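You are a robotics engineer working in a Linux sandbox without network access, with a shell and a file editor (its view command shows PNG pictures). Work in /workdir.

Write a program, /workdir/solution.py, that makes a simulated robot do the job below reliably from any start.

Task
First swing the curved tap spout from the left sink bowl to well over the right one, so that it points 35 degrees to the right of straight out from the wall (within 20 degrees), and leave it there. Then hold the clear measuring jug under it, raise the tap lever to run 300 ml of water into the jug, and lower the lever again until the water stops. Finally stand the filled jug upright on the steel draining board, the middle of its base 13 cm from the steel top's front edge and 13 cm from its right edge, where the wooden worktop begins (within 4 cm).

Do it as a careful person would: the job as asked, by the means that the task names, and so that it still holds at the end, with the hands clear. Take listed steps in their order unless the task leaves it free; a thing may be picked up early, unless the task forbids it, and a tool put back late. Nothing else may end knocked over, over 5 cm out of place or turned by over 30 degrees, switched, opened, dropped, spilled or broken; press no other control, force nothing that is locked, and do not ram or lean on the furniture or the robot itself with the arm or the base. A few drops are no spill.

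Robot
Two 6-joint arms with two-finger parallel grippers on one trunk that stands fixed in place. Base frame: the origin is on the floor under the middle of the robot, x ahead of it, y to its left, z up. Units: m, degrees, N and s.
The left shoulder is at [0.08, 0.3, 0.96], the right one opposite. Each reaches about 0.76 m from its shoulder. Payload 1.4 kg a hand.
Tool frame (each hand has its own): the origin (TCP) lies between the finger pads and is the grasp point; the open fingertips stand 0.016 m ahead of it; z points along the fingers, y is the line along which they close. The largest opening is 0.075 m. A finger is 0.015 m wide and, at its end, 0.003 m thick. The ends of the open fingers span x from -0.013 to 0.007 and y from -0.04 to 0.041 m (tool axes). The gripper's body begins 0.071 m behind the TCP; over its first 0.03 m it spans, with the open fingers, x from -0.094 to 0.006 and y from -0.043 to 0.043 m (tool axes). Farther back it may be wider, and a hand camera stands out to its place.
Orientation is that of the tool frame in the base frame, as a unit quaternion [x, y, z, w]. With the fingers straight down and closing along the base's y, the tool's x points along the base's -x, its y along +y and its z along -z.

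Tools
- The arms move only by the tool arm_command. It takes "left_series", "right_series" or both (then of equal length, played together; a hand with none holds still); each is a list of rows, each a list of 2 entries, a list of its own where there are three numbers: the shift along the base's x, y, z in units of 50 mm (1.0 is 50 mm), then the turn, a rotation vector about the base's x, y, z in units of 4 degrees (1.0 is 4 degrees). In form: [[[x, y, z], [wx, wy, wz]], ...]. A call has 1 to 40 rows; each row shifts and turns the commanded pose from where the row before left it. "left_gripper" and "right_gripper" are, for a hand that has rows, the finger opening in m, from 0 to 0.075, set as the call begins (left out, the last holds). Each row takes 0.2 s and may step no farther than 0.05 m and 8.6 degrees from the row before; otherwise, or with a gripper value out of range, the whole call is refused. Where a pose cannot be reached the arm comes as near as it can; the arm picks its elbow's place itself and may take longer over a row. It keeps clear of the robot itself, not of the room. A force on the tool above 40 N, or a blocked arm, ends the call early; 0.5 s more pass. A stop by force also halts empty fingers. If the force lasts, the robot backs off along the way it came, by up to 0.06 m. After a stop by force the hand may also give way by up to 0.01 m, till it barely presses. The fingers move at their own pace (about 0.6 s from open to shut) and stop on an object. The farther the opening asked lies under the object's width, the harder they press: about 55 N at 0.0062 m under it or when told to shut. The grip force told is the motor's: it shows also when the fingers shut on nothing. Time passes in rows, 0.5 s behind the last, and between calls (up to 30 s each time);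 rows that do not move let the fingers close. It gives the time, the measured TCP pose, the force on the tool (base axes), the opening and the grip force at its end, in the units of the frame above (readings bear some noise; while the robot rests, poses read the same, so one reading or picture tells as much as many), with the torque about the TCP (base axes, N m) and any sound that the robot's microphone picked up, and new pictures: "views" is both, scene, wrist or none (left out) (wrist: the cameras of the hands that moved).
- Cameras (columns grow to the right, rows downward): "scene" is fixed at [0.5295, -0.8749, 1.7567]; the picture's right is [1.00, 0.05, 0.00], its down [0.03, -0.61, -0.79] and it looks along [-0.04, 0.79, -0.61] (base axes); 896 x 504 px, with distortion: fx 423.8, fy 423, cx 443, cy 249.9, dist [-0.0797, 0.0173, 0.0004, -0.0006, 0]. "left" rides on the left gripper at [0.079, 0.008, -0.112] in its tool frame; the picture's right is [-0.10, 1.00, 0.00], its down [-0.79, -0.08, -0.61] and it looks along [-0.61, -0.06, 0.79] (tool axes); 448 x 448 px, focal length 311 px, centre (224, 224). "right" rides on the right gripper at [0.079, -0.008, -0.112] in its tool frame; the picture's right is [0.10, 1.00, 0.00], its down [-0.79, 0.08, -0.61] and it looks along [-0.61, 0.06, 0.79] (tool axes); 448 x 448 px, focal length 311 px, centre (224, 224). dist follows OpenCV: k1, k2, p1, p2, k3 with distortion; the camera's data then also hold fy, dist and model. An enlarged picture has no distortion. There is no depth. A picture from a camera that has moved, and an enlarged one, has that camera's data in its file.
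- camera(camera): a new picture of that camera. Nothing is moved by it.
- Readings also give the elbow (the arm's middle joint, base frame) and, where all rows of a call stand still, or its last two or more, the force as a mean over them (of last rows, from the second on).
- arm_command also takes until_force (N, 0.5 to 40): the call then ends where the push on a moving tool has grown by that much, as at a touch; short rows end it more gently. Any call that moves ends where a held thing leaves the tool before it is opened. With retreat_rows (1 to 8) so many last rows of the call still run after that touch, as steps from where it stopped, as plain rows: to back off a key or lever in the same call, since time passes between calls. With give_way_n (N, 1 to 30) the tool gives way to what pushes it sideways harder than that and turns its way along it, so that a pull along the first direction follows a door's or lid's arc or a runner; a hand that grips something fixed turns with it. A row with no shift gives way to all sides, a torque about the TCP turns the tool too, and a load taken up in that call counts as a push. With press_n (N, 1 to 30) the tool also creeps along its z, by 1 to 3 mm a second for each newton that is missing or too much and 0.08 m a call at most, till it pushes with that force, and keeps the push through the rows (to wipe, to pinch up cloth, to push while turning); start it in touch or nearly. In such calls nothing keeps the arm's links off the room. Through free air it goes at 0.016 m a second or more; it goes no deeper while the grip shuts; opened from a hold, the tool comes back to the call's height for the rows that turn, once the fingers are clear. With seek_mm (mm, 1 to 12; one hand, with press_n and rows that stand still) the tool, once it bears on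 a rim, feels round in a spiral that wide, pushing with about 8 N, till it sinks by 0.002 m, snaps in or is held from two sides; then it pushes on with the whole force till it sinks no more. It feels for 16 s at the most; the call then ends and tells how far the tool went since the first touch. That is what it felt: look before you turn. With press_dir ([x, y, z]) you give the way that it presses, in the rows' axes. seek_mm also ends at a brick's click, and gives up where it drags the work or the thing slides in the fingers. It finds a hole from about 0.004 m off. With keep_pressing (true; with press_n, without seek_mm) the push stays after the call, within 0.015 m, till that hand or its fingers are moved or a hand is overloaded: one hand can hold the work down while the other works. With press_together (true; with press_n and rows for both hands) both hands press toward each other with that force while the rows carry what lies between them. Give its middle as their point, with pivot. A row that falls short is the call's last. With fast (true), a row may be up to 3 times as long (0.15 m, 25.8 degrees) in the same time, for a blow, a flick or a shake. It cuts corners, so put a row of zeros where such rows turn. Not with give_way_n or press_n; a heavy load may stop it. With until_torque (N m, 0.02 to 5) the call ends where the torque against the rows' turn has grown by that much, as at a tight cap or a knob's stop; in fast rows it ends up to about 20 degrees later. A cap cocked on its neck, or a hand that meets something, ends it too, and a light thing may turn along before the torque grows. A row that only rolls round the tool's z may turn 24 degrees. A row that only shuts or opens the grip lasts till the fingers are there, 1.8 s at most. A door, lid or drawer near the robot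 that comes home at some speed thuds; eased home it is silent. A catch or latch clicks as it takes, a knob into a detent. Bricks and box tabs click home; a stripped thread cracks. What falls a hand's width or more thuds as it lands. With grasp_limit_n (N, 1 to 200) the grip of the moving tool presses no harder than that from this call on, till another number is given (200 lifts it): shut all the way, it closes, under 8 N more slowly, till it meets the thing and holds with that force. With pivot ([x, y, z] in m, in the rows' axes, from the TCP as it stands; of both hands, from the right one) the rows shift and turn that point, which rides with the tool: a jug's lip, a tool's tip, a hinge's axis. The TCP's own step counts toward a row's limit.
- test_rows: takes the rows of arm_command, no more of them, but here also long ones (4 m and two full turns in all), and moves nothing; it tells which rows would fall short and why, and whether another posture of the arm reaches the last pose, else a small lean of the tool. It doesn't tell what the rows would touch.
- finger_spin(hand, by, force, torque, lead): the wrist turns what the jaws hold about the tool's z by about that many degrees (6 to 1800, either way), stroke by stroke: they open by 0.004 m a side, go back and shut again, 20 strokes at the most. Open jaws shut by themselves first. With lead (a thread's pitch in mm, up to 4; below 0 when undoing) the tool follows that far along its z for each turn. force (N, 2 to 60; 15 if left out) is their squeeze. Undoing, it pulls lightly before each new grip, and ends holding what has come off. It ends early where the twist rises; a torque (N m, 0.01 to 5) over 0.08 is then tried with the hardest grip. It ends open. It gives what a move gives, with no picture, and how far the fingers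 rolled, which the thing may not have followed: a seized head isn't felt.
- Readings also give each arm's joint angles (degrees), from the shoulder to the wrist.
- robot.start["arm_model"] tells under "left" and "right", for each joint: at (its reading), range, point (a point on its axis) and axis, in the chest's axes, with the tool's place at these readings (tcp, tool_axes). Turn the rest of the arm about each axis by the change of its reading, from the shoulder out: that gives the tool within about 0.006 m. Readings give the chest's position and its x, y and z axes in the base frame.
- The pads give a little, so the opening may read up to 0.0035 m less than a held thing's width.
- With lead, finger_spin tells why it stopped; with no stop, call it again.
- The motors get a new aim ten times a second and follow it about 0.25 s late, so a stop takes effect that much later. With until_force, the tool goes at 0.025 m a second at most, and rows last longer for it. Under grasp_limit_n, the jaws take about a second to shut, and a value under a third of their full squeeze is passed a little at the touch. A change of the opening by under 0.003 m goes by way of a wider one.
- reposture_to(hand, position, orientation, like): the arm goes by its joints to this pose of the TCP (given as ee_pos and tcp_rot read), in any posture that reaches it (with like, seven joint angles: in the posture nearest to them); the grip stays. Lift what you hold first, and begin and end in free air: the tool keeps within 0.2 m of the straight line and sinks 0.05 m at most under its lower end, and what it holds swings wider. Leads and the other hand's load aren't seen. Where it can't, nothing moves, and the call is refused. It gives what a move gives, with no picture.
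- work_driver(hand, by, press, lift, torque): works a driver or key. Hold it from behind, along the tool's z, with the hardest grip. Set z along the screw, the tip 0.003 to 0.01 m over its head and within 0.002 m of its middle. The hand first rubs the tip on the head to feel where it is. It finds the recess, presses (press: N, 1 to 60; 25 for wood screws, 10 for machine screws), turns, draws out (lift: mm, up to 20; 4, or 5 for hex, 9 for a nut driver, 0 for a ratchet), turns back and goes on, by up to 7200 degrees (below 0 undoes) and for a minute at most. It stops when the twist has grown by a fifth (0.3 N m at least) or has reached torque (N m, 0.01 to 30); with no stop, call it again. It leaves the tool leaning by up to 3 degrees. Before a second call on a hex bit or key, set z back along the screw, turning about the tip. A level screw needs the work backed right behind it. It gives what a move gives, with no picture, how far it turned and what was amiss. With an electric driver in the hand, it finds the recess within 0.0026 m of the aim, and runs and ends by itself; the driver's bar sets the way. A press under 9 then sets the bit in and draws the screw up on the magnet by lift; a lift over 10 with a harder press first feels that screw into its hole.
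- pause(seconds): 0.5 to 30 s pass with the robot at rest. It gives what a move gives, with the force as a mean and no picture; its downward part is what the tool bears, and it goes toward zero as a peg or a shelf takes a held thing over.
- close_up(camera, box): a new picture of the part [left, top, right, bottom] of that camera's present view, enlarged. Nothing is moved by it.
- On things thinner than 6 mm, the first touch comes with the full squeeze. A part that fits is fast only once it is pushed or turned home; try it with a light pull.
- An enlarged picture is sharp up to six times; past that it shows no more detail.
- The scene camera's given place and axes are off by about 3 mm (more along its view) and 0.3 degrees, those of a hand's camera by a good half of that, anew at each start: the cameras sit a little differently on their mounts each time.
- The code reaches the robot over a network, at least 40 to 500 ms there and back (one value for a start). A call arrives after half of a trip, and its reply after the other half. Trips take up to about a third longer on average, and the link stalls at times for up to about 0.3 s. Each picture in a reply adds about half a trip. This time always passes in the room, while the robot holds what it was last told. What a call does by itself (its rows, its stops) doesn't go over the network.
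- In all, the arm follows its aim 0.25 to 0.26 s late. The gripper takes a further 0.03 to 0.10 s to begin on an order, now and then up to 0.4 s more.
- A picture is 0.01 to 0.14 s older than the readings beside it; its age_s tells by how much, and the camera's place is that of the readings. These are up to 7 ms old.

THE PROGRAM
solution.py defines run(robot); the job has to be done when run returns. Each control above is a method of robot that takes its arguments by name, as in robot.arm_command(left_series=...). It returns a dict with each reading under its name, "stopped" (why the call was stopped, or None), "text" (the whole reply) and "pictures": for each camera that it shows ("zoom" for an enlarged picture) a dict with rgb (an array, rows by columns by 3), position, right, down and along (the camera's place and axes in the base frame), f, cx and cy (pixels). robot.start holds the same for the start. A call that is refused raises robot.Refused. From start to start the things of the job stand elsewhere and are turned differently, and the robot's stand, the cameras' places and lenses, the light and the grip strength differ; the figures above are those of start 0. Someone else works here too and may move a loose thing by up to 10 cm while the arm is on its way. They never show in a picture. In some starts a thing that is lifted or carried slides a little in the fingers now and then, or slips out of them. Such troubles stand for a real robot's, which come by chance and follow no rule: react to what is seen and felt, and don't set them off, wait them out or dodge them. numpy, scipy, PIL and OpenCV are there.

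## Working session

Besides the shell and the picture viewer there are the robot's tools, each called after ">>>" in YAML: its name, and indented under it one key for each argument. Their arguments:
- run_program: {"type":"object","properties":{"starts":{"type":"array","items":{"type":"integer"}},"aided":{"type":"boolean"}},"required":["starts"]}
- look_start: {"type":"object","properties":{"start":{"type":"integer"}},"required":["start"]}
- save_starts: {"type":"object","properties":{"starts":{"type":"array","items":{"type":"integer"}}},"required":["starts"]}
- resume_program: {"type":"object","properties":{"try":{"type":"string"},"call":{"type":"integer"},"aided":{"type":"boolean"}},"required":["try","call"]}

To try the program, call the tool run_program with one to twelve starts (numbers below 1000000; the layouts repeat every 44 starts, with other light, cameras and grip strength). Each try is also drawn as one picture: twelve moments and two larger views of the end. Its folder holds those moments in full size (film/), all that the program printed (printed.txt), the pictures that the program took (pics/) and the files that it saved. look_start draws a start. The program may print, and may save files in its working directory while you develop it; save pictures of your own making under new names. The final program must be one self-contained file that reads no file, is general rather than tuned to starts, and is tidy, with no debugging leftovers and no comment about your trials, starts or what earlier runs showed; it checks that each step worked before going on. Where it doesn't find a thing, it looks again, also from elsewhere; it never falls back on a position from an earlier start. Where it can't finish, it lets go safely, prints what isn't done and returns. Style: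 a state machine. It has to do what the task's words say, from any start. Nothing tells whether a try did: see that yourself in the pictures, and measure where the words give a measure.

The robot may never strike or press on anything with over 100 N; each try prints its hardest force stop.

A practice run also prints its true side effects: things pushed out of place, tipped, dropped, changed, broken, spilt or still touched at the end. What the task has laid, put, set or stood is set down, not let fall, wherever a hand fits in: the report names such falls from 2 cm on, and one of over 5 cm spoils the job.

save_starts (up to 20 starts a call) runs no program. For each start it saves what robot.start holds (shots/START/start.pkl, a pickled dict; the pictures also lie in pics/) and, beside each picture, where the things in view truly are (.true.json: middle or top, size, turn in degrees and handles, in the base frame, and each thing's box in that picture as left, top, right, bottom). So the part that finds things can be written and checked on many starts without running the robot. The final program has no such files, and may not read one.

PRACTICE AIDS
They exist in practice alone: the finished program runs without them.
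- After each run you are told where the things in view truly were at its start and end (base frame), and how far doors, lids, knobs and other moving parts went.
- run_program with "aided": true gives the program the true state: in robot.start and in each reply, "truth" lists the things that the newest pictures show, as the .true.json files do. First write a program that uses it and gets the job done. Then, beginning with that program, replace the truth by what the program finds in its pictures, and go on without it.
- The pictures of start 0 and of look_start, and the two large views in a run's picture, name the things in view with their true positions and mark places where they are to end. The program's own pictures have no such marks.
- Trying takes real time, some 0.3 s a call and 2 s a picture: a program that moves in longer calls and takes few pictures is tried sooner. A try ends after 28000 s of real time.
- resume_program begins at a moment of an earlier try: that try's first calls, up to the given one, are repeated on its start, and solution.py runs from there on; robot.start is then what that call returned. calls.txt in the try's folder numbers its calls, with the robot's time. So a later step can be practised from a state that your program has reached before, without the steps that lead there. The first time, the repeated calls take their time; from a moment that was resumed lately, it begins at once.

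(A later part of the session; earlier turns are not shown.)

```bash
cd /workdir && cat src/10_geometry.py src/20_arm.py
```

```text
"""Swings the spout over the right bowl, runs 300 ml into the measuring jug and stands it on the draining board."""
import itertools
from collections import Counter, namedtuple

import cv2
import numpy as np
from scipy.ndimage import gaussian_filter1d, maximum_filter1d
from scipy.spatial.transform import Rotation

# ---------------------------------------------------------------- geometry (m, degrees)

UP = np.array([0.0, 0.0, 1.0])


class Pose(namedtuple("Pose", "p R")):
    """A place p and axes R (as columns)."""

    def __matmul__(self, other):
        return Pose(self.p + self.R @ other.p, self.R @ other.R)

    def inverse(self):
        return Pose(-self.R.T @ self.p, self.R.T)

    def place(self, points):
        return np.asarray(points) @ self.R.T + self.p

    def shifted(self, shift):
        return Pose(self.p + shift, self.R)

    def turned(self, rotation_vector, about):
        turn = rotation(rotation_vector)
        return Pose(about + turn @ (self.p - about), turn @ self.R)

    def towards(self, other, part):
        return Pose(self.p + part * (other.p - self.p), rotation(part * turn_between(self, other)) @ self.R)


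def rotation(vector):
    return Rotation.from_rotvec(np.radians(vector)).as_matrix()


def turn_between(a, b):
    return np.degrees(Rotation.from_matrix(b.R @ a.R.T).as_rotvec())


def heading(azimuth):
    return np.array([np.cos(np.radians(azimuth)), np.sin(np.radians(azimuth)), 0.0])


def azimuth_of(vector):
    return np.degrees(np.arctan2(vector[1], vector[0]))


def wrap(angle):
    return (angle + 180) % 360 - 180


def upright(position, azimuth):
    return Pose(np.asarray(position, float), rotation(azimuth * UP))


def hand_pose(position, azimuth, dip):
    """Fingers pointing along the azimuth and dip degrees down, closing level, with the hand's camera below them."""
    z = heading(azimuth) * np.cos(np.radians(dip)) - UP * np.sin(np.radians(dip))
    y = heading(azimuth + 90)
    return Pose(np.asarray(position, float), np.c_[np.cross(y, z), y, z])


# ---------------------------------------------------------------- the arms

MOUNT = {"left": np.array([0.06, 0.3, 0.96]), "right": np.array([0.06, -0.3, 0.96])}
SHOULDER, UPPER_ARM, FOREARM, WRIST, ELBOW_BEND = 0.02, 0.264, 0.2522, 0.074, 13.74
TCP_FROM_WRIST = np.array([0.0438, 0.0, 0.1664])
JOINT_LOW = np.array([-148.0, -60.0, 20.0, -88.0, -88.0, -118.0])
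JOINT_HIGH = np.array([148.0, 118.0, 170.0, 88.0, 88.0, 118.0])
JOINT_STIFFNESS = np.array([80.0, 80.0, 80.0, 10.0, 10.0, 10.0])  # N m per radian
LEAST_BEND = 13.0  # a straighter elbow can't be steered
FIRST_DOUBT, DRIFT = np.repeat([0.5, 3.0, 0.007], 3), np.repeat([0.15, 0.3, 0.0015], 3)  # arm, wrist, mount
WIDE_OPEN = 0.075
FINGERTIPS = 0.016  # ahead of the TCP
ROW_TIME = 0.2
FINGER = np.array([[0.008, 0, 0.017], [0.008, 0.004, 0.017], [-0.013, 0, 0.017], [0.007, 0.026, -0.056],
                   [0.007, 0, -0.07], [0.007, 0.026, -0.07], [-0.09, 0, -0.07]])
GRIPPER_FACE = np.array([[0.007, y, z] for y in (-0.1, 0.1) for z in (-0.062, -0.12)])


def joints_for(pose, least_bend=0.0):
    """The joint angles for a pose that is given from the arm's mount; beyond reach, those of the stretched arm."""
    wrist = pose.place(-TCP_FROM_WRIST)
    yaw = azimuth_of(wrist)
    out, side, z = heading(yaw), heading(yaw + 90), pose.R[:, 2]
    lean = np.arctan2(z @ out, z[2]) % (2 * np.pi)
    r, h = wrist @ out - WRIST * np.sin(lean) - SHOULDER, wrist[2] - WRIST * np.cos(lean)
    cosine = (r * r + h * h - UPPER_ARM**2 - FOREARM**2) / (2 * UPPER_ARM * FOREARM)
    bend = np.arccos(np.clip(cosine, -1, np.cos(np.radians(least_bend))))
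    lift = np.degrees(np.arctan2(r, h) - np.arctan2(FOREARM * np.sin(bend), UPPER_ARM + FOREARM * np.cos(bend)))
    elbow = np.degrees(bend) + ELBOW_BEND
    x = out * np.cos(lean) - UP * np.sin(lean)
    roll = np.degrees(np.arctan2(pose.R[:, 0] @ np.cross(z, x), pose.R[:, 0] @ x))
    return np.array([yaw, lift, elbow, wrap(np.degrees(lean) - lift - elbow), np.degrees(np.arcsin(z @ side)), roll])


def chain(q):
    """The tool's pose from the arm's mount, and its shift (m) and turn (radians) for a radian of each joint, as rows."""
    out, side = heading(q[0]), heading(q[0] + 90)
    leans = np.radians([q[1], q[1] + q[2] - ELBOW_BEND, q[1] + q[2] + q[3]])
    links = np.outer(np.sin(leans), out) + np.outer(np.cos(leans), UP)
    points = np.cumsum([0 * UP, SHOULDER * out, *(links.T * [UPPER_ARM, FOREARM, WRIST]).T, 0 * UP], axis=0)
    x = np.cross(side, links[2])
    R = np.c_[x, side, links[2]] @ rotation([-q[4], 0, 0]) @ rotation([0, 0, q[5]])
    tool, axes = Pose(points[-1] + R @ TCP_FROM_WRIST, R), np.array([UP, side, side, side, -x, R[:, 2]])
    return tool, np.c_[np.cross(axes, tool.p - points), axes]


HOME_MOTION = chain(np.array([0.0, 5.0, 87.0, 88.0, 0.0, 0.0]))[1][:, :3]  # the tool's shifts, straight ahead with the fingers down


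class Trouble(Exception):
    """A step that can't be done."""


class Stopped(Exception):
    """A move of that arm ended early."""

    def __init__(self, arm):
        self.arm = arm


class Link:
    """The robot, with its newest readings."""

    def __init__(self, robot):
        self.robot, self.readings, self.arms = robot, robot.start, []

    def call(self, control, **arguments):
        try:
            reply = getattr(self.robot, control)(**arguments)
        except self.robot.Refused as refusal:
            raise Trouble(f"{control} was refused: {refusal}") from refusal
        if "left_ee_pos" in reply:
            self.readings = reply
        return reply


class Arm:
    """One arm. Its poses are those that the hand truly has in the sink's frame, as far as its camera has shown."""

    def __init__(self, link, side, sink):
        self.link, self.side = link, side
        link.arms.append(self)
        self.mount = MOUNT[side] - sink
        self.offsets = np.zeros(6)  # of the joints, from their readings
        self.doubt = np.diag(FIRST_DOUBT**2)  # the covariance of offsets and mount
        self.load = None  # a weight (N) and its centre in the tool frame
        self.told = self.read_joints

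    def reading(self, name):
        return self.link.readings[f"{self.side}_{name}"]

    @property
    def gap(self):
        return self.reading("finger_gap")

    @property
    def read_pose(self):
        return Pose(np.array(self.reading("ee_pos")), Rotation.from_quat(self.reading("tcp_rot")).as_matrix())

    @property
    def read_joints(self):
        return joints_for(self.read_pose.shifted(-MOUNT[self.side]))

    @property
    def pose(self):
        return self.pose_at(self.read_joints)

    @property
    def aim(self):
        """Where the hand would be if its joints had no friction."""
        return self.pose_at(self.told + self.sag(self.told + self.sag(self.told)))

    def error(self, q):
        """The true joint angles less the readings q: the offsets, and what undoes the shift they give the home posture."""
        motion, shift = chain(q)[1], self.offsets @ HOME_MOTION
        return self.offsets - np.linalg.solve(motion @ motion.T + 0.015**2 * np.eye(6), motion[:, :3] @ shift)

    def pose_at(self, q):
        return chain(q + self.error(q))[0].shifted(self.mount)

    def least_bend(self, pose):
        """The straightest that the elbow truly gets on the way to this pose; its error grows as the arm stretches."""
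        out = pose.place(-TCP_FROM_WRIST) - self.mount
        shift, bends = np.radians(self.offsets) @ HOME_MOTION @ out / np.linalg.norm(out), np.radians(np.arange(LEAST_BEND, 40))
        return np.degrees(bends + max(shift, 0) / 0.129 * bends / (bends**2 + 0.143**2)).min()

    def joints(self, pose):
        """The readings at which the hand is at this pose, or as near it as the arm reaches."""
        q = true = joints_for(pose.shifted(-self.mount), self.least_bend(pose))
        for _ in range(10):
            q = true - self.error(q)
        return q

    def shortfall(self, pose):
        return np.linalg.norm(self.pose_at(self.joints(pose)).p - pose.p)

    def sag(self, q):
        """How far the load bends the soft joints."""
        if self.load is None:
            return np.zeros(6)
        (tool, motion), (weight, centre) = chain(q + self.error(q)), self.load
        return np.degrees(motion @ np.r_[-weight * UP, np.cross(tool.R @ centre, -weight * UP)] / JOINT_STIFFNESS)

    def order_for(self, pose):
        q = self.joints(pose)
        return q - self.sag(q)

    def bearing(self, point):
        return azimuth_of(point - self.mount)

    def ease(self, pose):
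        """How far inside its range the arm is at this pose, in degrees; below zero it can't be reached."""
        true, wrist = joints_for(pose.shifted(-self.mount)), pose.place(-TCP_FROM_WRIST) - self.mount
        q = np.array([true, true - self.error(true)])
        return min((q - JOINT_LOW).min(), (JOINT_HIGH - q).min(), true[2] - ELBOW_BEND - self.least_bend(pose),
                   400 * (np.hypot(*wrist[:2]) - 0.13))

    def learn(self, seen, clearly):
        """A Kalman step for the offsets and the mount: the hand was seen at this pose, by things about 0.3 m ahead."""
        def miss_with(state):
            self.offsets, self.mount = state[:6], state[6:]
            pose = self.pose
            return np.r_[seen.p - pose.p, turn_between(pose, seen)]

        doubt, blur = self.doubt + np.diag(DRIFT**2), np.diag(np.repeat([0.0012, 0.2], 3) * (1 if clearly else 2))
        blur[:3, 3:] = np.cross(seen.R @ [-0.09, 0.0, 0.29], np.radians(blur[3:, 3:])).T
        state = before = np.r_[self.offsets, self.mount]
        for _ in range(3):
            slope = np.stack([miss_with(state) - miss_with(state + d) for d in 1e-4 * np.eye(9)], -1) / 1e-4
            miss = miss_with(state) + slope @ (state - before)
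            if miss @ np.linalg.solve(slope @ doubt @ slope.T + blur @ blur.T, miss) > 40:
                doubt = doubt + np.diag(FIRST_DOUBT**2) if clearly else doubt / 4
            gain = doubt @ slope.T @ np.linalg.inv(slope @ doubt @ slope.T + blur @ blur.T)
            state = before + gain @ miss
        self.offsets, self.mount, self.doubt = state[:6], state[6:], doubt - gain @ slope @ doubt

    def follow(self, orders, grip=None):
        """Plays the joint angles as rows, with more between them where a step is too long."""
        options, path = {} if grip is None else {f"{self.side}_gripper": grip}, [self.told]
        for order in np.clip(orders, JOINT_LOW, JOINT_HIGH):
            a, b = chain(path[-1])[0], chain(order)[0]
            extra = max(np.linalg.norm(b.p - a.p) / 0.047, np.linalg.norm(turn_between(a, b)) / 8.2)
            path += [*np.linspace(path[-1], order, int(extra) + 2)[1:]]
        for first in range(0, len(path) - 1, 40):
            part = path[first:first + 41]
            poses = [chain(q)[0] for q in part]
            rows = [[((b.p - a.p) / 0.05).tolist(), (turn_between(a, b) / 4).tolist()] for a, b in zip(poses, poses[1:])]
            reply = self.link.call("arm_command", **{f"{self.side}_series": rows}, **options)
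            self.told = part[-1]
            if reply["stopped"] or any("out of reach" in name for name in reply):
                for arm in self.link.arms if reply["stopped"] else [self]:
                    arm.told = arm.read_joints - arm.sag(arm.read_joints)
                raise Stopped(self)

    def trace(self, order_at, step, **options):
        """Follows the joint angles order_at(0..1) from where the arm was told to be, at about step m a row.

        Where the joints' errors change much it goes slower, since they change at a limited pace."""
        lag = self.told - order_at(0.0)
        path = np.clip([order_at(t) + (1 - t) * lag for t in np.linspace(0, 1, 61)], JOINT_LOW, JOINT_HIGH)
        poses = [chain(q)[0] for q in path]
        ways = [max(np.linalg.norm(b.p - a.p), 0.006 * np.linalg.norm(turn_between(a, b))) for a, b in zip(poses, poses[1:])]
        turns, slips = (np.abs(np.diff(angles, axis=0)).max(1) for angles in (path, [self.error(q) for q in path]))
        along = np.r_[0, np.cumsum(np.max([ways, 0.005 * turns, step / 0.8 * slips], axis=0))]
        times = np.linspace(0, 1, int(1.3 * along[-1] / step) + 3)[1:]
        eased = along[-1] * (times - 0.3 * np.sin(2 * np.pi * times) / (2 * np.pi))
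        self.follow(np.stack([np.interp(eased, along, joint) for joint in path.T], -1), **options)

    def move(self, pose_at, step, **options):
        self.trace(lambda t: self.order_for(pose_at(t)), step, **options)

    def glide(self, pose, step=0.025, **options):
        """Takes the tool to the pose along a straight line."""
        start = self.aim
        self.move(lambda t: start.towards(pose, t), step, **options)

    def swing(self, pose, step=0.035, **options):
        """Takes the tool to the pose with all joints turning evenly."""
        self.trace(lambda t, end=self.order_for(pose): end, step, **options)

    def sweep(self, via, pose, step):
        """Swings to via and glides on to the pose. A loaded arm that halts at full stretch sags so far that it counts as blocked."""
        start, middle = self.told, self.order_for(via)
        self.trace(lambda t: start + 3 * t * (middle - start) if t < 1 / 3 else self.order_for(via.towards(pose, 1.5 * t - 0.5)), step)

    def settle(self, pose, within=0.004):
        """Asks for more until the tool, which friction holds back, is at the pose."""
        for _ in range(3):
            if not within < np.linalg.norm(self.pose_at(self.joints(pose)).p - self.pose.p) < 0.06:
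                break
            order = self.told + self.joints(pose) - self.read_joints
            order = joints_for(chain(order)[0], LEAST_BEND - 3)
            self.trace(lambda t: order, 0.02)

        self.follow([self.told] * 3, grip=opening)

    def view(self, box=None):
        """A new picture of the hand's camera, or of a part of it, with the hand itself left out."""
        if box is None:
            picture = self.link.call("camera", camera=self.side)["pictures"][self.side]
        else:
            picture = self.link.call("close_up", camera=self.side, box=box)["pictures"]["zoom"]
        view, hand = View(picture, self.pose @ self.read_pose.inverse()), self.pose
        for side in 1, -1:
            view.hide(hand.place((FINGER + [0, self.gap / 2, 0]) * [1, side, 1]))
        view.hide(hand.place(GRIPPER_FACE))
        return view
```

```bash
cd /workdir && cat src/30_vision.py
```

```text
# ---------------------------------------------------------------- fitting outlines to pictures

SUB = 5  # points on each piece of an outline


class View:
    """A picture with its camera (axes: right, down, along); pixel centres lie at whole numbers."""

    def __init__(self, picture, correction):
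        axes = np.c_[picture["right"], picture["down"], picture["along"]]
        self.camera = correction @ Pose(np.array(picture["position"], float), Rotation.from_matrix(axes).as_matrix())
        self.focal = np.array([picture["f"], picture.get("fy", picture["f"])])
        self.centre = np.array([picture["cx"], picture["cy"]]) - 0.5
        self.distortion = picture.get("dist")
        self.tone = cv2.GaussianBlur(np.sqrt(picture["rgb"].astype(np.float32) + 8), (0, 0), 0.6)
        self.size = np.array(self.tone.shape[1::-1])
        self.hidden = np.zeros(self.tone.shape[:2], np.uint8)

    def pixels(self, points):
        seen = (points - self.camera.p) @ self.camera.R
        flat = seen[..., :2] / np.maximum(seen[..., 2:], 1e-3)
        if self.distortion is not None:
            k1, k2, p1, p2, k3 = self.distortion
            r = np.minimum((flat * flat).sum(-1, keepdims=True), 2.0)
            flat = flat * (1 + r * (k1 + r * (k2 + r * k3)) + 2 * (flat @ [p2, p1])[..., None]) + r * [p2, p1]
        return flat * self.focal + self.centre

    def shows(self, pixels):
        inside = np.all((pixels >= 1) & (pixels <= self.size - 2), -1)
        return inside & (sample(self.hidden, pixels, cv2.INTER_NEAREST) == 0)

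    def near(self, pieces, margin):
        """Which pieces lie in the picture or within a margin (pixels) of it."""
        middle = self.pixels(pieces[:, SUB // 2])
        return np.all((middle > -margin) & (middle < self.size + margin), 1)

    def box(self, points):
        """A square part of the picture that holds the points, as far as they are in it."""
        pixels = np.clip(self.pixels(points), 0, self.size)
        side = int(np.clip(np.ptp(pixels, axis=0).max(), 75, self.size.min()))
        corner = np.clip((pixels.min(0) + pixels.max(0) - side) / 2, 0, self.size - side).astype(int)
        return [*corner.tolist(), *(corner + side).tolist()]

    def hide(self, corners):
        hull = cv2.convexHull(self.pixels(corners).astype(np.int32))
        cv2.fillConvexPoly(self.hidden, hull, 1)
        cv2.polylines(self.hidden, [hull], True, 1, int(self.focal[0] / 45))


def sample(image, pixels, method=cv2.INTER_LINEAR):
    return cv2.remap(image, np.ascontiguousarray(pixels, np.float32), None, method, borderMode=cv2.BORDER_REPLICATE)


def split(line, count):
    """Cuts a polyline into that many pieces of SUB points each."""
    line = np.asarray(line, float)
    along = np.r_[0, np.cumsum(np.linalg.norm(np.diff(line, axis=0), axis=1))]
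    at = (np.arange(count * SUB) + 0.5) / (count * SUB) * along[-1]
    return np.stack([np.interp(at, along, line[:, k]) for k in range(3)], -1).reshape(count, SUB, 3)


def normals(pieces):
    along = np.gradient(pieces, axis=-2)
    along /= np.linalg.norm(along, axis=-1, keepdims=True) + 1e-9
    return along[..., ::-1] * [-1, 1]


def edge_profiles(view, pieces, reach, sigma):
    """The strength of edges and thin lines across each piece, from -reach to reach pixels; zero where nothing is seen."""
    steps = np.arange(-reach - 4, reach + 5)
    at = pieces[:, :, None] + steps[:, None] * normals(pieces)[:, :, None]
    tone = sample(view.tone, at.reshape(-1, len(steps), 2)).reshape(len(pieces), SUB, len(steps), 3).mean(1)
    tone -= tone.mean(1, keepdims=True)
    slope, curve = (gaussian_filter1d(tone, sigma, axis=1, order=order, truncate=5) for order in (1, 2))
    edge = np.sqrt((slope**2 + 1.5 * (sigma * curve) ** 2).mean(-1))
    seen = view.shows(at[:, SUB // 2])
    if not seen.any():
        return np.zeros((len(pieces), 2 * reach + 1))
    edge /= edge + 2.5 * np.percentile(edge[seen], 30) + gaussian_filter1d(edge, 4 * sigma, axis=1) + 1e-6
    return np.where(seen, edge - np.median(edge[seen]), 0)[:, 4:-4]


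def fit(view, outline_at, start, spread, reaches, expected=None, sigma=1.0, tries=800):
    """The parameters x at which the pieces outline_at(x) lie best on the picture's edges, and how well they do.

    They are expected within about spread of expected. Each round takes the pieces' shifts as linear in x
    and narrows a random search from its reach (pixels) down to a fraction of a pixel."""
    random = np.random.default_rng(0)
    x, spread, middle = np.array(start, float), np.array(spread, float), SUB // 2
    expected = x if expected is None else np.array(expected, float)
    for reach in reaches:
        pieces = outline_at(x)
        across = normals(pieces)[:, middle]
        shift = np.stack([((outline_at(x + d) - pieces)[:, middle] * across).sum(-1) for d in np.diag(spread / 100)]) * 100
        edges = edge_profiles(view, pieces, reach, sigma)
        seen = edges.any(1) & (np.abs(shift).max(0) < 1000)
        if seen.sum() < 8:
            return x, 0.0
        edges, shift = edges[seen], shift[:, seen]
        stiffness, rows = shift @ shift.T * len(x) / len(edges), np.arange(len(edges)) * (2 * reach + 2)
        best = np.zeros((1, len(x)))
        for width in np.geomspace(0.7 * reach, 0.25, 12):
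            table = edges
            if width > 1.5:
                table = gaussian_filter1d(maximum_filter1d(edges, 2 * int(width / 3) + 1, axis=1), width / 6 + 0.3, axis=1)
            table = np.c_[table, table[:, -1]]
            table[:, [0, -2, -1]] = np.median(table)
            jump = np.linalg.cholesky(np.linalg.inv(np.eye(len(x)) + stiffness / width**2))
            trial = np.r_[best, best[random.integers(len(best), size=tries)] + random.standard_normal((tries, len(x))) @ jump.T]
            part, whole = np.modf(np.clip(trial @ shift + reach, 0, 2 * reach))
            index = whole.astype(int) + rows
            gain = (table.flat[index] * (1 - part) + table.flat[index + 1] * part).sum(1)
            order = np.argsort(0.125 * ((trial + (x - expected) / spread) ** 2).sum(1) - gain)
            best = trial[order[:max(3, int(tries / 25 * min(1, width / 3)))]]
        x = x + best[0] * spread
    pieces = outline_at(x)
    shown = view.shows(pieces)[:, middle].sum()
    return x, edge_profiles(view, pieces, 12, sigma)[:, 12].sum() / max(shown, 0.25 * len(pieces))


def agreement(view, candidates, blur):
    """How well each candidate's pieces (given by their two ends) run along the edges that lie near them."""
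    gx, gy = (cv2.Sobel(view.tone, cv2.CV_32F, dx, 1 - dx) for dx in (1, 0))
    field = np.dstack([(gx * gx - gy * gy).sum(-1), (2 * gx * gy).sum(-1), (gx * gx + gy * gy).sum(-1)])
    field = cv2.GaussianBlur(field, (0, 0), 1.0)
    energy = field[..., 2]
    scale = energy + 4 * np.percentile(energy, 30) + 0.5 * cv2.GaussianBlur(energy, (0, 0), 5) + 1e-6
    field = cv2.GaussianBlur(field[..., :2] * ((view.hidden == 0) / scale)[..., None], (0, 0), blur)
    scores = []
    for some in np.array_split(candidates, len(candidates) // 500 + 1):
        ends = view.pixels(some)
        along, middles = ends[..., 1, :] - ends[..., 0, :], ends.mean(-2)
        dx, dy = along[..., 0], along[..., 1]
        found = sample(field, middles) * (view.shows(middles) / (dx * dx + dy * dy + 1e-9))[..., None]
        scores.append((found[..., 0] * (dy * dy - dx * dx) - found[..., 1] * 2 * dx * dy).mean(-1))
    return np.concatenate(scores)


def search(view, pieces, about, spread, seed=0, tries=3000):
    """A coarse shift and turn (6 numbers, within about spread) that lays the pieces along the picture's edges."""
    random = np.random.default_rng(seed)
    ends = random.permutation(pieces[view.near(pieces, 40)])[:160, [0, -1]].reshape(-1, 3) - about
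    best = np.zeros((1, 6))
    for width, blur in (1.2, 9.0), (0.5, 6.0), (0.2, 4.0), (0.08, 2.5), (0.04, 1.5):
        trial = best[random.integers(len(best), size=tries)] + width * random.standard_normal((tries, 6))
        turns = Rotation.from_rotvec(np.radians(trial[:, 3:] * spread[3:])).as_matrix()
        moved = ends @ turns.transpose(0, 2, 1) + about + trial[:, None, :3] * spread[:3]
        score = agreement(view, moved.reshape(tries, -1, 2, 3), blur)
        best = trial[np.argsort(0.005 * score.max() * (trial**2).sum(1) - score)[:tries // 100]]
    return best[0] * spread


def fit_shape(view, shape, place, start, spread, reaches, expected=None):
    """The parameters x at which shape(eye), put at the pose place(x), lies best on the edges, and how well it does."""
    def pieces_at(x):
        pose = place(x)
        return pose.place(shape(pose.inverse().place(view.camera.p)))

    keep = view.near(pieces_at(np.array(start, float)), 20)
    if keep.sum() < 8:
        return start, 0.0
    return fit(view, lambda x: view.pixels(pieces_at(x)[keep]), start, spread, reaches, expected)


def fit_rigid(view, shape, pose, about, spread, reaches=(8, 4), start=np.zeros(6)):
    """The pose, near the given one, that fits the shape best, and the quality. It turns about a point of its own frame."""
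    x, quality = fit_shape(view, shape, lambda x: pose @ nudge(x, about), start, spread, reaches, np.zeros(6))
    return pose @ nudge(x, about), quality


def nudge(x, about):
    """The motion that turns by x[3:6] about a point and shifts by x[:3]."""
    return Pose(x[:3], np.eye(3)).turned(x[3:6], about + x[:3])


# ---------------------------------------------------------------- shapes of the things

def tube(centre, u, w, eye, taper=0.0):
    """The two outlines, seen from the eye, of a tube along centre whose cross-sections have the half axes u and w."""
    u, w, sight = np.broadcast_to(u, centre.shape), np.broadcast_to(w, centre.shape), eye - centre
    axis = np.cross(u, w)
    axis = axis / np.linalg.norm(axis, axis=1, keepdims=True)
    a, b = (sight * u).sum(1) / (u * u).sum(1), (sight * w).sum(1) / (w * w).sum(1)
    width = 1 + taper * (sight * axis).sum(1) / np.linalg.norm(u, axis=1)
    facing, half = np.arctan2(b, a), np.arccos(np.clip(width / np.hypot(a, b), -1, 1))
    return [centre + np.cos(at)[:, None] * u + np.sin(at)[:, None] * w for at in (facing + half, facing - half)]


def ring(radius, z, first=0.0, last=360.0):
    at = np.radians(np.linspace(first, last, 73))
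    return np.c_[radius * np.cos(at), radius * np.sin(at), 0 * at + z]


def rounded_box(x0, x1, y0, y1, radius, z):
    corners = [(x1 - radius, y1 - radius), (x0 + radius, y1 - radius), (x0 + radius, y0 + radius), (x1 - radius, y0 + radius)]
    line = np.concatenate([ring(radius, z, 90 * k, 90 * k + 90) + [x, y, 0] for k, (x, y) in enumerate(corners)])
    return np.r_[line, line[:1]]


# The sink unit, in its own frame: the base's axes, with the origin on the floor under the tap.
AHEAD, LEFT = np.eye(3)[:2]
BOARD_Z = 0.897
STEEL_FRONT, STEEL_RIGHT = -0.485, -0.678
SPOUT_REACH = 0.149
LEVER_PIVOT = np.array([0.0, 0.0585, 0.96])
COUNTER = np.concatenate([
    split(rounded_box(-0.3585, 0.0326, -0.3325, -0.0155, 0.089, BOARD_Z), 40),
    split(rounded_box(-0.3623, 0.0223, 0.0198, 0.345, 0.089, BOARD_Z), 40),
    split([[-0.474, -1.0, 0.9], [-0.474, 0.7, 0.9]], 40),
    split([[0.1584, -1.0, 0.9017], [0.1584, 0.7, 0.9017]], 40),
    split([[-0.47, -0.6804, 0.9], [0.14, -0.6804, 0.9]], 20)])
WALL = np.concatenate([
    *(split([[0.16, y, 0.92], [0.16, y, 1.5]], 14) for y in 0.1311 * np.arange(-8, 6) - 0.0202),
    split([[0.1572, -0.68, 1.1866], [0.1572, 0.7, 1.1866]], 50),
    split([[0.1568, -1.0, 1.531], [0.1568, 0.7, 1.531]], 30)])


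def spout_shape(eye, angle):
    """The swan neck, swung that many degrees to the right."""
    out, bend = -heading(angle), np.radians(np.r_[0, np.linspace(0, 180, 19), 180])
    across = np.outer(np.sin(bend), UP) - np.outer(np.cos(bend), out)
    centre = SPOUT_REACH / 2 * (out + across) + 1.1754 * UP
    centre[[0, -1], 2] = 1.0, 1.1524
    mouth, facing = SPOUT_REACH * out, azimuth_of(eye - SPOUT_REACH * out)
    lines = tube(centre, 0.0106 * across, 0.0106 * np.cross(UP, out), eye)
    return np.concatenate([*(split(line, 28) for line in lines), split(ring(0.0106, 1.1524, facing - 80, facing + 80) + mouth, 3)])


def mixer_shape(eye):
    """The tap's body, its side barrel and the shut lever."""
    facing, rising = azimuth_of(eye), azimuth_of((eye - LEVER_PIVOT)[[0, 2]])
    body = tube(np.outer([0.91, 0.99], UP), 0.0204 * AHEAD, 0.0204 * LEFT, eye)
    barrel = tube(np.outer([0.025, 0.0763], LEFT) + 0.96 * UP, 0.0185 * UP, 0.0185 * AHEAD, eye)
    lever = tube(np.outer([0.025, 0.0756], UP) + LEVER_PIVOT, 0.0038 * AHEAD, 0.0038 * LEFT, eye)
    seams = [ring(0.0185, y, rising - 75, rising + 75)[:, [0, 2, 1]] + 0.96 * UP for y in (0.0515, 0.0763)]
    top = ring(0.0204, 0.99, facing - 80, facing + 80)
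    return np.concatenate([split(line, 4) for line in (*body, *barrel, *lever, *seams, top)])


def kitchen_shape(eye):
    riser = tube(np.outer([1.0, 1.17], UP), 0.0106 * AHEAD, 0.0106 * LEFT, eye)
    return np.concatenate([COUNTER, WALL, mixer_shape(eye), *(split(line, 10) for line in riser)])


# The jug, in its own frame: the origin in the middle of its base, x toward the handle.
JUG_HEIGHT, JUG_RADIUS, JUG_TAPER = 0.1445, 0.0505, 0.0625
JUG_FLOOR, JUG_WALL = 0.0047, 0.0018
MARKS = np.array([0.0216, 0.0376, 0.0532, 0.068, 0.082, 0.0957, 0.1087, 0.121])  # one for each 125 ml
HANDLE_MIDDLE = np.array([0.096, 0.0, 0.097])
HANDLE_LINE = split([[0.0937, 0, 0.0423], *(ring(0.0172, 0, 0, 90)[:, [0, 2, 1]] + [0.0798, 0, 0.1157]), [0.06, 0, 0.132]], 14)
RIM = ring(1.0, 0.0) * (0.0595 + 0.0122 * np.exp(-((np.linspace(-180, 180, 73) / 17) ** 2)))[:, None] + JUG_HEIGHT * UP
LIP = split(RIM[30:43], 8)
JUG_BOUNDS = np.r_[ring(0.06, -0.01), ring(0.11, 0.04), ring(0.11, 0.15)]
SCALE = np.concatenate([split(ring(JUG_RADIUS + JUG_TAPER * z, z, -113, (-102, -95)[k % 2]), 1) for k, z in enumerate(MARKS)])


def wall_shape(eye):
    heights = np.linspace(0.008, 0.135, 8)[:, None]
    radii = JUG_RADIUS + JUG_TAPER * heights
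    return np.concatenate([split(line, 14) for line in tube(heights * UP, radii * AHEAD, radii * LEFT, eye, JUG_TAPER)])


def handle_shape(eye):
    """An oval bar that leaves the wall under the rim, bends down and ends free in a round tip."""
    centre, half_axes = HANDLE_LINE.reshape(-1, 3), np.array([0.006, 0.011, 0.0114])
    across = np.cross(LEFT, np.gradient(centre, axis=0))
    across /= np.linalg.norm(across, axis=1, keepdims=True)
    sight = (eye - centre[0]) / half_axes
    sideways, arc = np.cross(sight, UP), np.linspace(0, np.pi, 19)
    axes = [axis / np.linalg.norm(axis) for axis in (sideways, np.cross(sight, sideways))]
    tip = centre[0] + np.c_[np.cos(arc), np.sin(arc)] @ axes * half_axes
    lines = tube(centre, half_axes[0] * across, half_axes[1] * LEFT, eye)
    return np.concatenate([*(line.reshape(-1, SUB, 3) for line in lines), split(tip, 6)])


def beaker_shape(eye, volume, rim=ring(0.0595, JUG_HEIGHT)):
    """The standing jug without its handle: with the water's edge or, if empty, the ring in which it touches the board."""
    level, facing = level_of(volume), azimuth_of(eye)
    inside = ring(JUG_RADIUS - JUG_WALL + JUG_TAPER * level, level) if volume else ring(0.04, 0.0)
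    base = ring(0.0507, 0.0026, facing - 90, facing + 90) if volume else ring(0.0507, 0.0026)
    return np.r_[split(rim, 48), split(base, 24), split(inside, 32), wall_shape(eye)]


def jug_shape(eye, volume):
    return np.r_[beaker_shape(eye, volume, RIM), handle_shape(eye), SCALE]


def held_shape(eye, wet):
    """The jug as the hand that holds it sees it. Water hides the far side of the base and fills the floor's corner."""
    floor = ring(0.049, JUG_FLOOR, -75, 75) if wet else ring(0.048, 0.006, -75, 75)
    base = split(ring(0.0507, 0.0026, -75, 75), 16) if wet else split(ring(0.0507, 0.0026), 36)
    return np.r_[base, split(floor, 16), split(RIM[18:55], 24), wall_shape(eye), handle_shape(eye), SCALE]


def water_edges(levels, ups):
    """The edges, as pairs of points, of water at those levels on the jug's axis; ups are given in the jug's frame."""
    out, levels = ring(1.0, 0.0)[::2], levels[:, None]
    slope = -ups @ out.T / ups[:, 2:]
    radius = (JUG_RADIUS - JUG_WALL + JUG_TAPER * levels) / (1 - JUG_TAPER * slope)
    edge = out * radius[..., None] + (levels + slope * radius)[..., None] * UP
    return np.stack([edge[:, :-1], edge[:, 1:]], 2)


def level_of(volume):
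    return np.interp(volume, 125.0 * np.arange(len(MARKS) + 1), np.r_[JUG_FLOOR, MARKS])


# ---------------------------------------------------------------- finding the things

NO_CHANGE = Pose(np.zeros(3), np.eye(3))


def best_of(findings):
    return max(findings, key=lambda finding: finding[1])


def grid(xs, ys, zs):
    return np.stack(np.meshgrid(xs, ys, zs), -1).reshape(-1, 3)


def find_sink(view):
    """The pose of the sink unit as the scene camera sees it, and the quality of the fit."""
    places = grid(np.arange(0.55, 1.0, 0.01), np.arange(-0.6, 0.7, 0.01), 0.0)
    score = agreement(view, COUNTER[::2, [0, -1]] + places[:, None, None], 1.5)
    warmth = np.clip(5 * (view.tone[..., 0] - view.tone[..., 2]) / view.tone.mean(-1), 0, 1)
    for wooden, ys in (1, np.linspace(-0.76, -0.7, 4)), (-1, np.linspace(-0.66, -0.52, 4)):
        patch = grid(np.linspace(-0.42, 0.1, 6), ys, 0.9)
        score += 0.3 * wooden * sample(warmth, view.pixels(patch + places[:, None])).mean(-1)
    spread = np.array([0.015, 0.015, 0.003, 0.25, 0.25, 0.25])
    sink = upright(places[np.argmax(score)], 0)
    return fit_rigid(view, lambda eye: np.r_[COUNTER, WALL], sink, view.camera.p - sink.p, spread, (10, 4, 3))


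def find_kitchen(view, hand, shift, turn, searches):
    """Where a hand's camera sees the kitchen, if the hand is within about shift and turn of its place, and the quality."""
    spread = np.repeat([shift, turn], 3)
    starts = [np.zeros(6), *(search(view, kitchen_shape(view.camera.p), hand, spread, seed) for seed in range(searches))]
    return best_of(fit_rigid(view, kitchen_shape, NO_CHANGE, hand, spread, (12, 4), start) for start in starts)


def find_spout(view):
    """The spout's angle and the quality of the fit."""
    eye, angles = view.camera.p, np.arange(-70.0, 71.0)
    score = agreement(view, np.array([spout_shape(eye, angle)[:, [0, -1]] for angle in angles]), 2.5)
    x, quality = fit(view, lambda x: view.pixels(spout_shape(eye, x[3]) + x[:3]),
                     [0, 0, 0, angles[np.argmax(score)]], [0.001, 0.001, 0.001, 2.0], (12, 6))
    return x[3], quality


def fit_seat(view, gripped, seat, wet):
    """How the jug has moved from the pose at which it was to be gripped, and the quality of the fit.

    The pads keep the handle in their plane, where it can slide and tip; it can also turn a little about itself."""
    def place(x):
        return gripped @ nudge(x, HANDLE_MIDDLE)

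    def fit_near(start):
        spread = np.array([0.0015, 0.0005, 0.002, 0.4, 1.2, 1.5])
        return fit_shape(view, lambda eye: held_shape(eye, wet), place, start, spread, (14, 5), start * [1, 0, 1, 0, 1, 0.5])

    slides, ends = [], []
    for tip in np.arange(-20, 5, 1.5):
        tipped = seat + [0.0003 * tip, 0, 0, 0, tip, 0]
        shape = place(tipped).place(held_shape(place(tipped).inverse().place(view.camera.p), wet)[:, [0, -1]])
        for shift in grid((-0.002, 0, 0.002), 0, 0) + grid(0, 0, np.arange(-0.026, 0.007, 0.0015))[:, None]:
            slides += [tipped + np.r_[step, 0, 0, 0] for step in shift]
            ends += [shape + gripped.R @ step for step in shift]
    slides, score = np.array(slides), agreement(view, np.array(ends), 0.007 * view.focal[0])
    fits = [fit_near(seat)]
    for _ in range(3):
        start = slides[np.argmax(score)]
        score[(np.abs(slides - start) < [1, 1, 0.004, 1, 4, 1]).all(1)] = -1
        slid, quality = fit_near(start)
        fits.append((slid, quality - 0.01))
    return best_of(fits)


def find_volume(view, jug, least, most):
    """The water (ml) in a held jug, which is thought to lie between least and most, and how clearly its surface shows."""
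    best, blur = np.array([(least + most) / 2, 0.0, 0.0]), 2.5  # the volume and the surface's two slopes
    for volumes, slopes in (np.arange(least, most, 4.0) - best[0], np.linspace(-0.05, 0.05, 7)), (np.arange(-6, 7), np.linspace(-0.016, 0.016, 9)):
        trials = best + np.stack(np.meshgrid(volumes, slopes, slopes), -1).reshape(-1, 3)
        edges = jug.place(water_edges(level_of(trials[:, 0]), jug.R[2] + trials[:, [1, 2, 0]] * [1, 1, 0]))
        near, far = agreement(view, edges[:, np.r_[:8, 28:36]], blur), agreement(view, edges[:, 10:26], 1.3 * blur)
        from_above = view.camera.p[2] > edges[..., 2].mean((1, 2))
        clearness = np.where(from_above, 0.5 * (near + far), near)
        pick = np.argmax(clearness - 15 * (trials[:, 1:] ** 2).sum(1))
        best, blur = trials[pick], 1.0
    return best[0], clearness[pick]


def fit_standing(view, shape, volume, jug, reaches):
    play = np.array([0.004, 0.004, 0.0015, 0.5, 0.5, 2.0])
    return fit_rigid(view, lambda eye: shape(eye, volume), jug, 0 * UP, play, reaches)


def find_beaker(view, xs, ys, volume):
    """Where in that area the jug most likely stands, whichever way it is turned."""
    places = grid(np.arange(*xs, 0.005), np.arange(*ys, 0.005), BOARD_Z)
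    starts = [np.array([np.mean(xs), np.mean(ys), BOARD_Z])]
    eye = view.camera.p - starts[0]
    outlines = beaker_shape(eye, volume)[::2, [0, -1]] + places[:, None, None]
    score = agreement(view, outlines, 0.003 * view.focal[0] / np.linalg.norm(eye))
    for _ in range(3):
        starts.append(places[np.argmax(score)])
        score[np.linalg.norm(places - starts[-1], axis=1) < 0.015] = -1
    return best_of(fit_standing(view, beaker_shape, volume, upright(start, 0), (14,)) for start in starts)[0]


def find_jug(view, beaker, last_seen, volume):
    """The pose of the jug, which stands about where the beaker does or as it was last seen, and the quality of the fit."""
    beaker, _ = fit_standing(view, beaker_shape, volume, beaker, (20, 8))
    jugs = [beaker @ upright(0 * UP, azimuth) for azimuth in range(360)]
    eyes = [jug.inverse().place(view.camera.p) for jug in jugs]
    turned = [jug.place(np.r_[handle_shape(eye), LIP, SCALE][:, [0, -1]]) for jug, eye in zip(jugs, eyes)]
    score = agreement(view, np.array(turned), 2.0)
    peaks = np.argsort(-score * (score == maximum_filter1d(score, 15, mode="wrap")))[:4]
    starts = [jugs[azimuth] for azimuth in {*peaks, round(azimuth_of(last_seen.R[:, 0])) % 360}]
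    fits = [fit_standing(view, jug_shape, volume, jug, (8, 4)) for jug in starts]
    unmoved, quality = fit_standing(view, jug_shape, volume, last_seen, (16, 5))
    return best_of([*fits, (unmoved, quality + 0.01)])
```

```bash
cd /workdir && ls; ls dev runs | head -150; cat dev/wrapper.py; cat t43.py t44.py t45.py t46.py; cat sm.py lg.sh build.py
```

```text
__pycache__
build.py
dev
ed.py
final.py
geo.py
job.py
job_v1.py
lg.sh
mont.py
pics
runs
shots
sm.py
solution.py
src
src_v1
start0
t1.py
t10.py
t11.py
t12.py
t13.py
t14.py
t15.py
t16.py
t17.py
t18.py
t19.py
t2.py
t20.py
t21.py
t22.py
t23.py
t24.py
t25.py
t26.py
t27.py
t28.py
t29.py
t3.py
t30.py
t31.py
t32.py
t33.py
t34.py
t35.py
t36.py
t37.py
t38.py
t39.py
t4.py
t40.py
t41.py
t42.py
t43.py
t44.py
t45.py
t46.py
t47.py
t48.py
t49.py
t5.py
t50.py
t51.py
t52.py
t6.py
t7.py
t8.py
t9.py
tab.py
v
dev:
__pycache__
aided1.py
devlib.py
exp1.py
exp_block.py
exp_block2.py
exp_stretch.py
exp_tip.py
harness.py
jugm.py
k12.pkl
k14.pkl
k19.pkl
k23.pkl
k26.pkl
k28.pkl
k33.pkl
kin.py
kit.pkl
plan.txt
probe_jug.py
tapm.py
tools.py
vis.py
wrapper.py

runs:
002_start1
005_start0
005_start21
005_start22
005_start39
006_start1
006_start12
006_start15
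006_start16
006_start17
006_start2
006_start23
006_start3
006_start31
006_start4
006_start43
006_start8
007_start17
008_start17
009_start17
010_start17
011_start17
012_start17
013_start1
013_start4
013_start6
014_start1
015_start1
015_start11
015_start15
015_start22
015_start28
015_start3
015_start7
015_start8
016_start1
016_start10
016_start15
016_start7
017_start1
017_start15
017_start4
017_start6
018_start1
019_start1
020_start1
020_start4
021_start1
021_start16
021_start4
021_start6
022_start1
022_start15
022_start16
022_start3
023_start0
023_start15
023_start16
023_start2
023_start3
023_start5
024_start5
025_start5
026_start5
027_start5
028_start0
028_start15
028_start16
028_start5
028_start6
028_start9
029_start0
029_start12
029_start13
029_start14
029_start16
029_start17
029_start18
029_start2
029_start20
029_start4
030_start12
030_start13
030_start14
030_start17
030_start18
030_start20
031_start12
031_start21
031_start22
031_start23
031_start24
031_start25
031_start26
031_start27
032_start27
033_start27
034_start27
035_start12
035_start27
035_start28
035_start29
035_start30
035_start31
035_start32
035_start33
036_start10
036_start11
036_start19
036_start2
036_start3
036_start4
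036_start7
036_start8
037_start34
037_start35
037_start36
037_start37
037_start38
037_start39
037_start40
037_start41
import sys; sys.path.insert(0,'/workdir/dev')
from harness import run
import sys; sys.path.insert(0,'dev')
from tools import *
run=sys.argv[1]; ns=[int(a) for a in sys.argv[2:]]
K={k['n']:k for k in kept(run)}
ims=[]
for n in ns:
    k=K[n]; a=arm_of(k); v=a.view([0]*4 if k['zoom'] else None)
    im=draw(k['pic'],outline(v,lambda e:held_shape(e,False),a.pose@k['held']) if k['held'] is not None else None,r=0.8)
    im=cv2.resize(im,(448,448)); cv2.putText(im,str(n),(5,20),0,.6,(0,255,255),2); ims.append(im)
    j=k['truth']['measuring jug']; print(n,{a:b for a,b in j.items() if a not in('box','name','handles')}, k['read']['right_finger_force'],k['read']['right_finger_gap'])
while len(ims)%3: ims.append(0*ims[0])
cv2.imwrite('v/a.png',np.vstack([np.hstack(ims[i:i+3]) for i in range(0,len(ims),3)]))
# true seat of the held jug over time (tilt assumed away from handle)
import sys; sys.path.insert(0,'dev')
from tools import *
def true_seat(k):
    a=arm_of(k,'right'); j=k['truth']['measuring jug']; G=a.pose@HANDLE_GRIP.inverse(); best=None
    for sg in 1,-1:
        R=rotation(j['yaw']*UP)@rotation([0,-sg*j['tilt'],0]); c=np.array(j['centre'])-tap_of(k)
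        J=Pose(c-R@[0.0135,0,0.0722],R); off=G.inverse()@J
        s=np.r_[1000*(off.place(HANDLE_MIDDLE)-HANDLE_MIDDLE),turn_between(NO_CHANGE,off)]
        if best is None or (j['tilt']<5 and abs(s[4]-k['seat'][4])<abs(best[4]-k['seat'][4])): best=s
    return best
if __name__=='__main__':
  for run in sys.argv[1:]:
    print(run)
    for k in kept(run):
        if k['held'] is not None and k['cam']=='right' and not k['zoom'] and 'measuring jug' in k['truth']:
            print(k['n'],k['tag'][:22].ljust(22),'true',true_seat(k).round(),'had',(k['seat']*[1e3,1e3,1e3,1,1,1]).round(),k['read']['right_finger_gap'],k['truth']['measuring jug']['tilt'])
# dataset of held views
import sys; sys.path.insert(0,'dev')
from tools import *
from t44 import true_seat
def one(run):
    out=[]; wet=False
    for k in kept(run):
        wet=wet or k['tag'].startswith('fill')
        if k['held'] is not None and k['cam']=='right' and 'measuring jug' in k['truth']:
            a=arm_of(k); v=a.view([0]*4 if k['zoom'] else None); v.tone=v.tone.astype(np.float16)
            out.append(dict(run=run,n=k['n'],tag=k['tag'].split('/')[0],zoom=k['zoom'],view=v,gripped=a.pose@HANDLE_GRIP.inverse(),seat=k['seat'],true=true_seat(k),wet=wet,tilt=k['truth']['measuring jug']['tilt']))
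    return out
if __name__=='__main__':
    old=pickle.load(open('dev/held.pkl','rb')) if os.path.exists('dev/held.pkl') else []
    runs=[r for r in sorted(os.listdir('runs')) if any(r.startswith(a) for a in sys.argv[1:]) and r not in {d['run'] for d in old}]
    D=old+sum(Pool(2).map(one,runs),[]); pickle.dump(D,open('dev/held.pkl','wb')); print(len(D))
import sys; sys.path.insert(0,'dev')
from tools import *
D=[d for d in pickle.load(open('dev/held.pkl','rb')) if any(d['run'].startswith(a) for a in sys.argv[1:])]
S=np.array([1e3,1e3,1e3,1,1,1])
def one(d):
    v=d['view']; v.tone=v.tone.astype(np.float32); t=time.time()
    x,q=fit_seat(v,d['gripped'],d['seat'],d['wet']); v.tone=None
    return x*S,q,time.time()-t
R=Pool(2).map(one,D); np.set_printoptions(precision=0)
for d,(x,q,t) in zip(D,R): print(d['run'][4:],d['n'],d['tag'][:6],'Z' if d['zoom'] else ' ',f'{q:.2f}','fit',x[[0,2,4,5]].round(),'had',(d['seat']*S)[[0,2,4,5]].round(),'true',d['true'][[0,2,4,5]].round(),f'{t:.1f}')
# summary of runs: anomalies only
import re,sys,glob,numpy as np
for f in sorted(sum((glob.glob(f'runs/{a}*/log.txt') for a in sys.argv[1:]),[])):
    true=None; out=[]; qs=[]; seats=[]; water=[]; n=0; turns=0; takes=0; tilts=[0]; looks=[]; dosed=0; tag=''
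    for l in open(f):
        m=re.match(r'#(\d+) (?:t=\S+ )?(\S+)',l)
        if m: n=int(m[1]); tag=m[2].split('/')[0]
        m=re.search(r'TRUE jug \[([^]]*)\] yaw (\S+) tilt (\d+)',l)
        if m: true=np.array(m[1].split(),float),float(m[2]); tilts.append(int(m[3]))
        m=re.search(r'> see jug (\S+) \[([^]]*)\] (\S+)',l)
        if m:
            q=float(m[1]); qs.append(q)
            if true:
                e=1000*np.linalg.norm(np.array(m[2].split(),float)[:2]-true[0]); y=(float(m[3])-true[1]+180)%360-180
                if (e>9 or abs(y)>6) and q>=.105 or q<.125 and e<9: out.append(f'#{n} {tag[:4]} q{q} e{e:.0f} y{y:.0f}')
            elif q<.125: out.append(f'#{n} {tag[:4]} q{q}')
        m=re.search(r'> seat (\S+) \[([^]]*)\]',l)
        if m: seats.append((float(m[1]),*np.array(m[2].split(),float)[[2,4]]))
        m=re.search(r'> water (\S+) (\S+) expected (\S+)',l)
        if m: water.append(f'{float(m[1]):.0f}/{m[3]}'+('' if float(m[2])>.4 else f'(q{m[2]})'))
        m=re.search(r'> dosed (\S+)',l)
        if m: dosed=m[1]
        m=re.search(r'> look \w+ (\S+)',l)
        if m: looks.append(float(m[1]))
        turns+='turn_jug/set_grip' in l; takes+='take_jug/set_grip' in l
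        if 'stopped' in l or 'REFUSED' in l or 'reach' in l or 'Error' in l: out.append(f'#{n} {tag} STOP '+re.sub(r'.*(stopped in|out of reach|REFUSED)',r'\1',l)[:60].strip())
    s=np.array(seats or [(0,0,0)])
    print(f[5:-8],f'n{n} turns {turns//2} takes {takes} jugq {min(qs or [0]):.2f}-{np.median(qs or [0]):.2f} seatq {s[:,0].min():.2f} z{s[:,1].min():.0f} tip{s[:,2].min():.0f} tilt{max(tilts)} looks<.16: {sum(q<.16 for q in looks)}/{len(looks)} water',*water,'dosed',dosed)
    for o in out: print('     ',o)
#!/bin/bash
# lg.sh run [pattern]
sed 's/mixer knob/mk/; s/hold_under_spout/hus/; s/look_at_held_jug/lah/; s/ F=\[[^]]*\]//; s/ rot=\[[^]]*\]//; s/  */ /g' runs/$1/log.txt | grep -v "view camera $" | cut -c1-190 | grep -E "${2:-.}"
import glob,re
text=''.join(open(f).read() for f in sorted(glob.glob('/workdir/src/*.py'))).rstrip()+'\n'
open('/workdir/job.py','w').write(text)
final=text.replace('    def note(self, *words):\n        pass\n\n','')
final=re.sub(r'^ *self\.note\(.*\n','',final,flags=re.M)
assert 'note(' not in final
open('/workdir/final.py','w').write(final)
```

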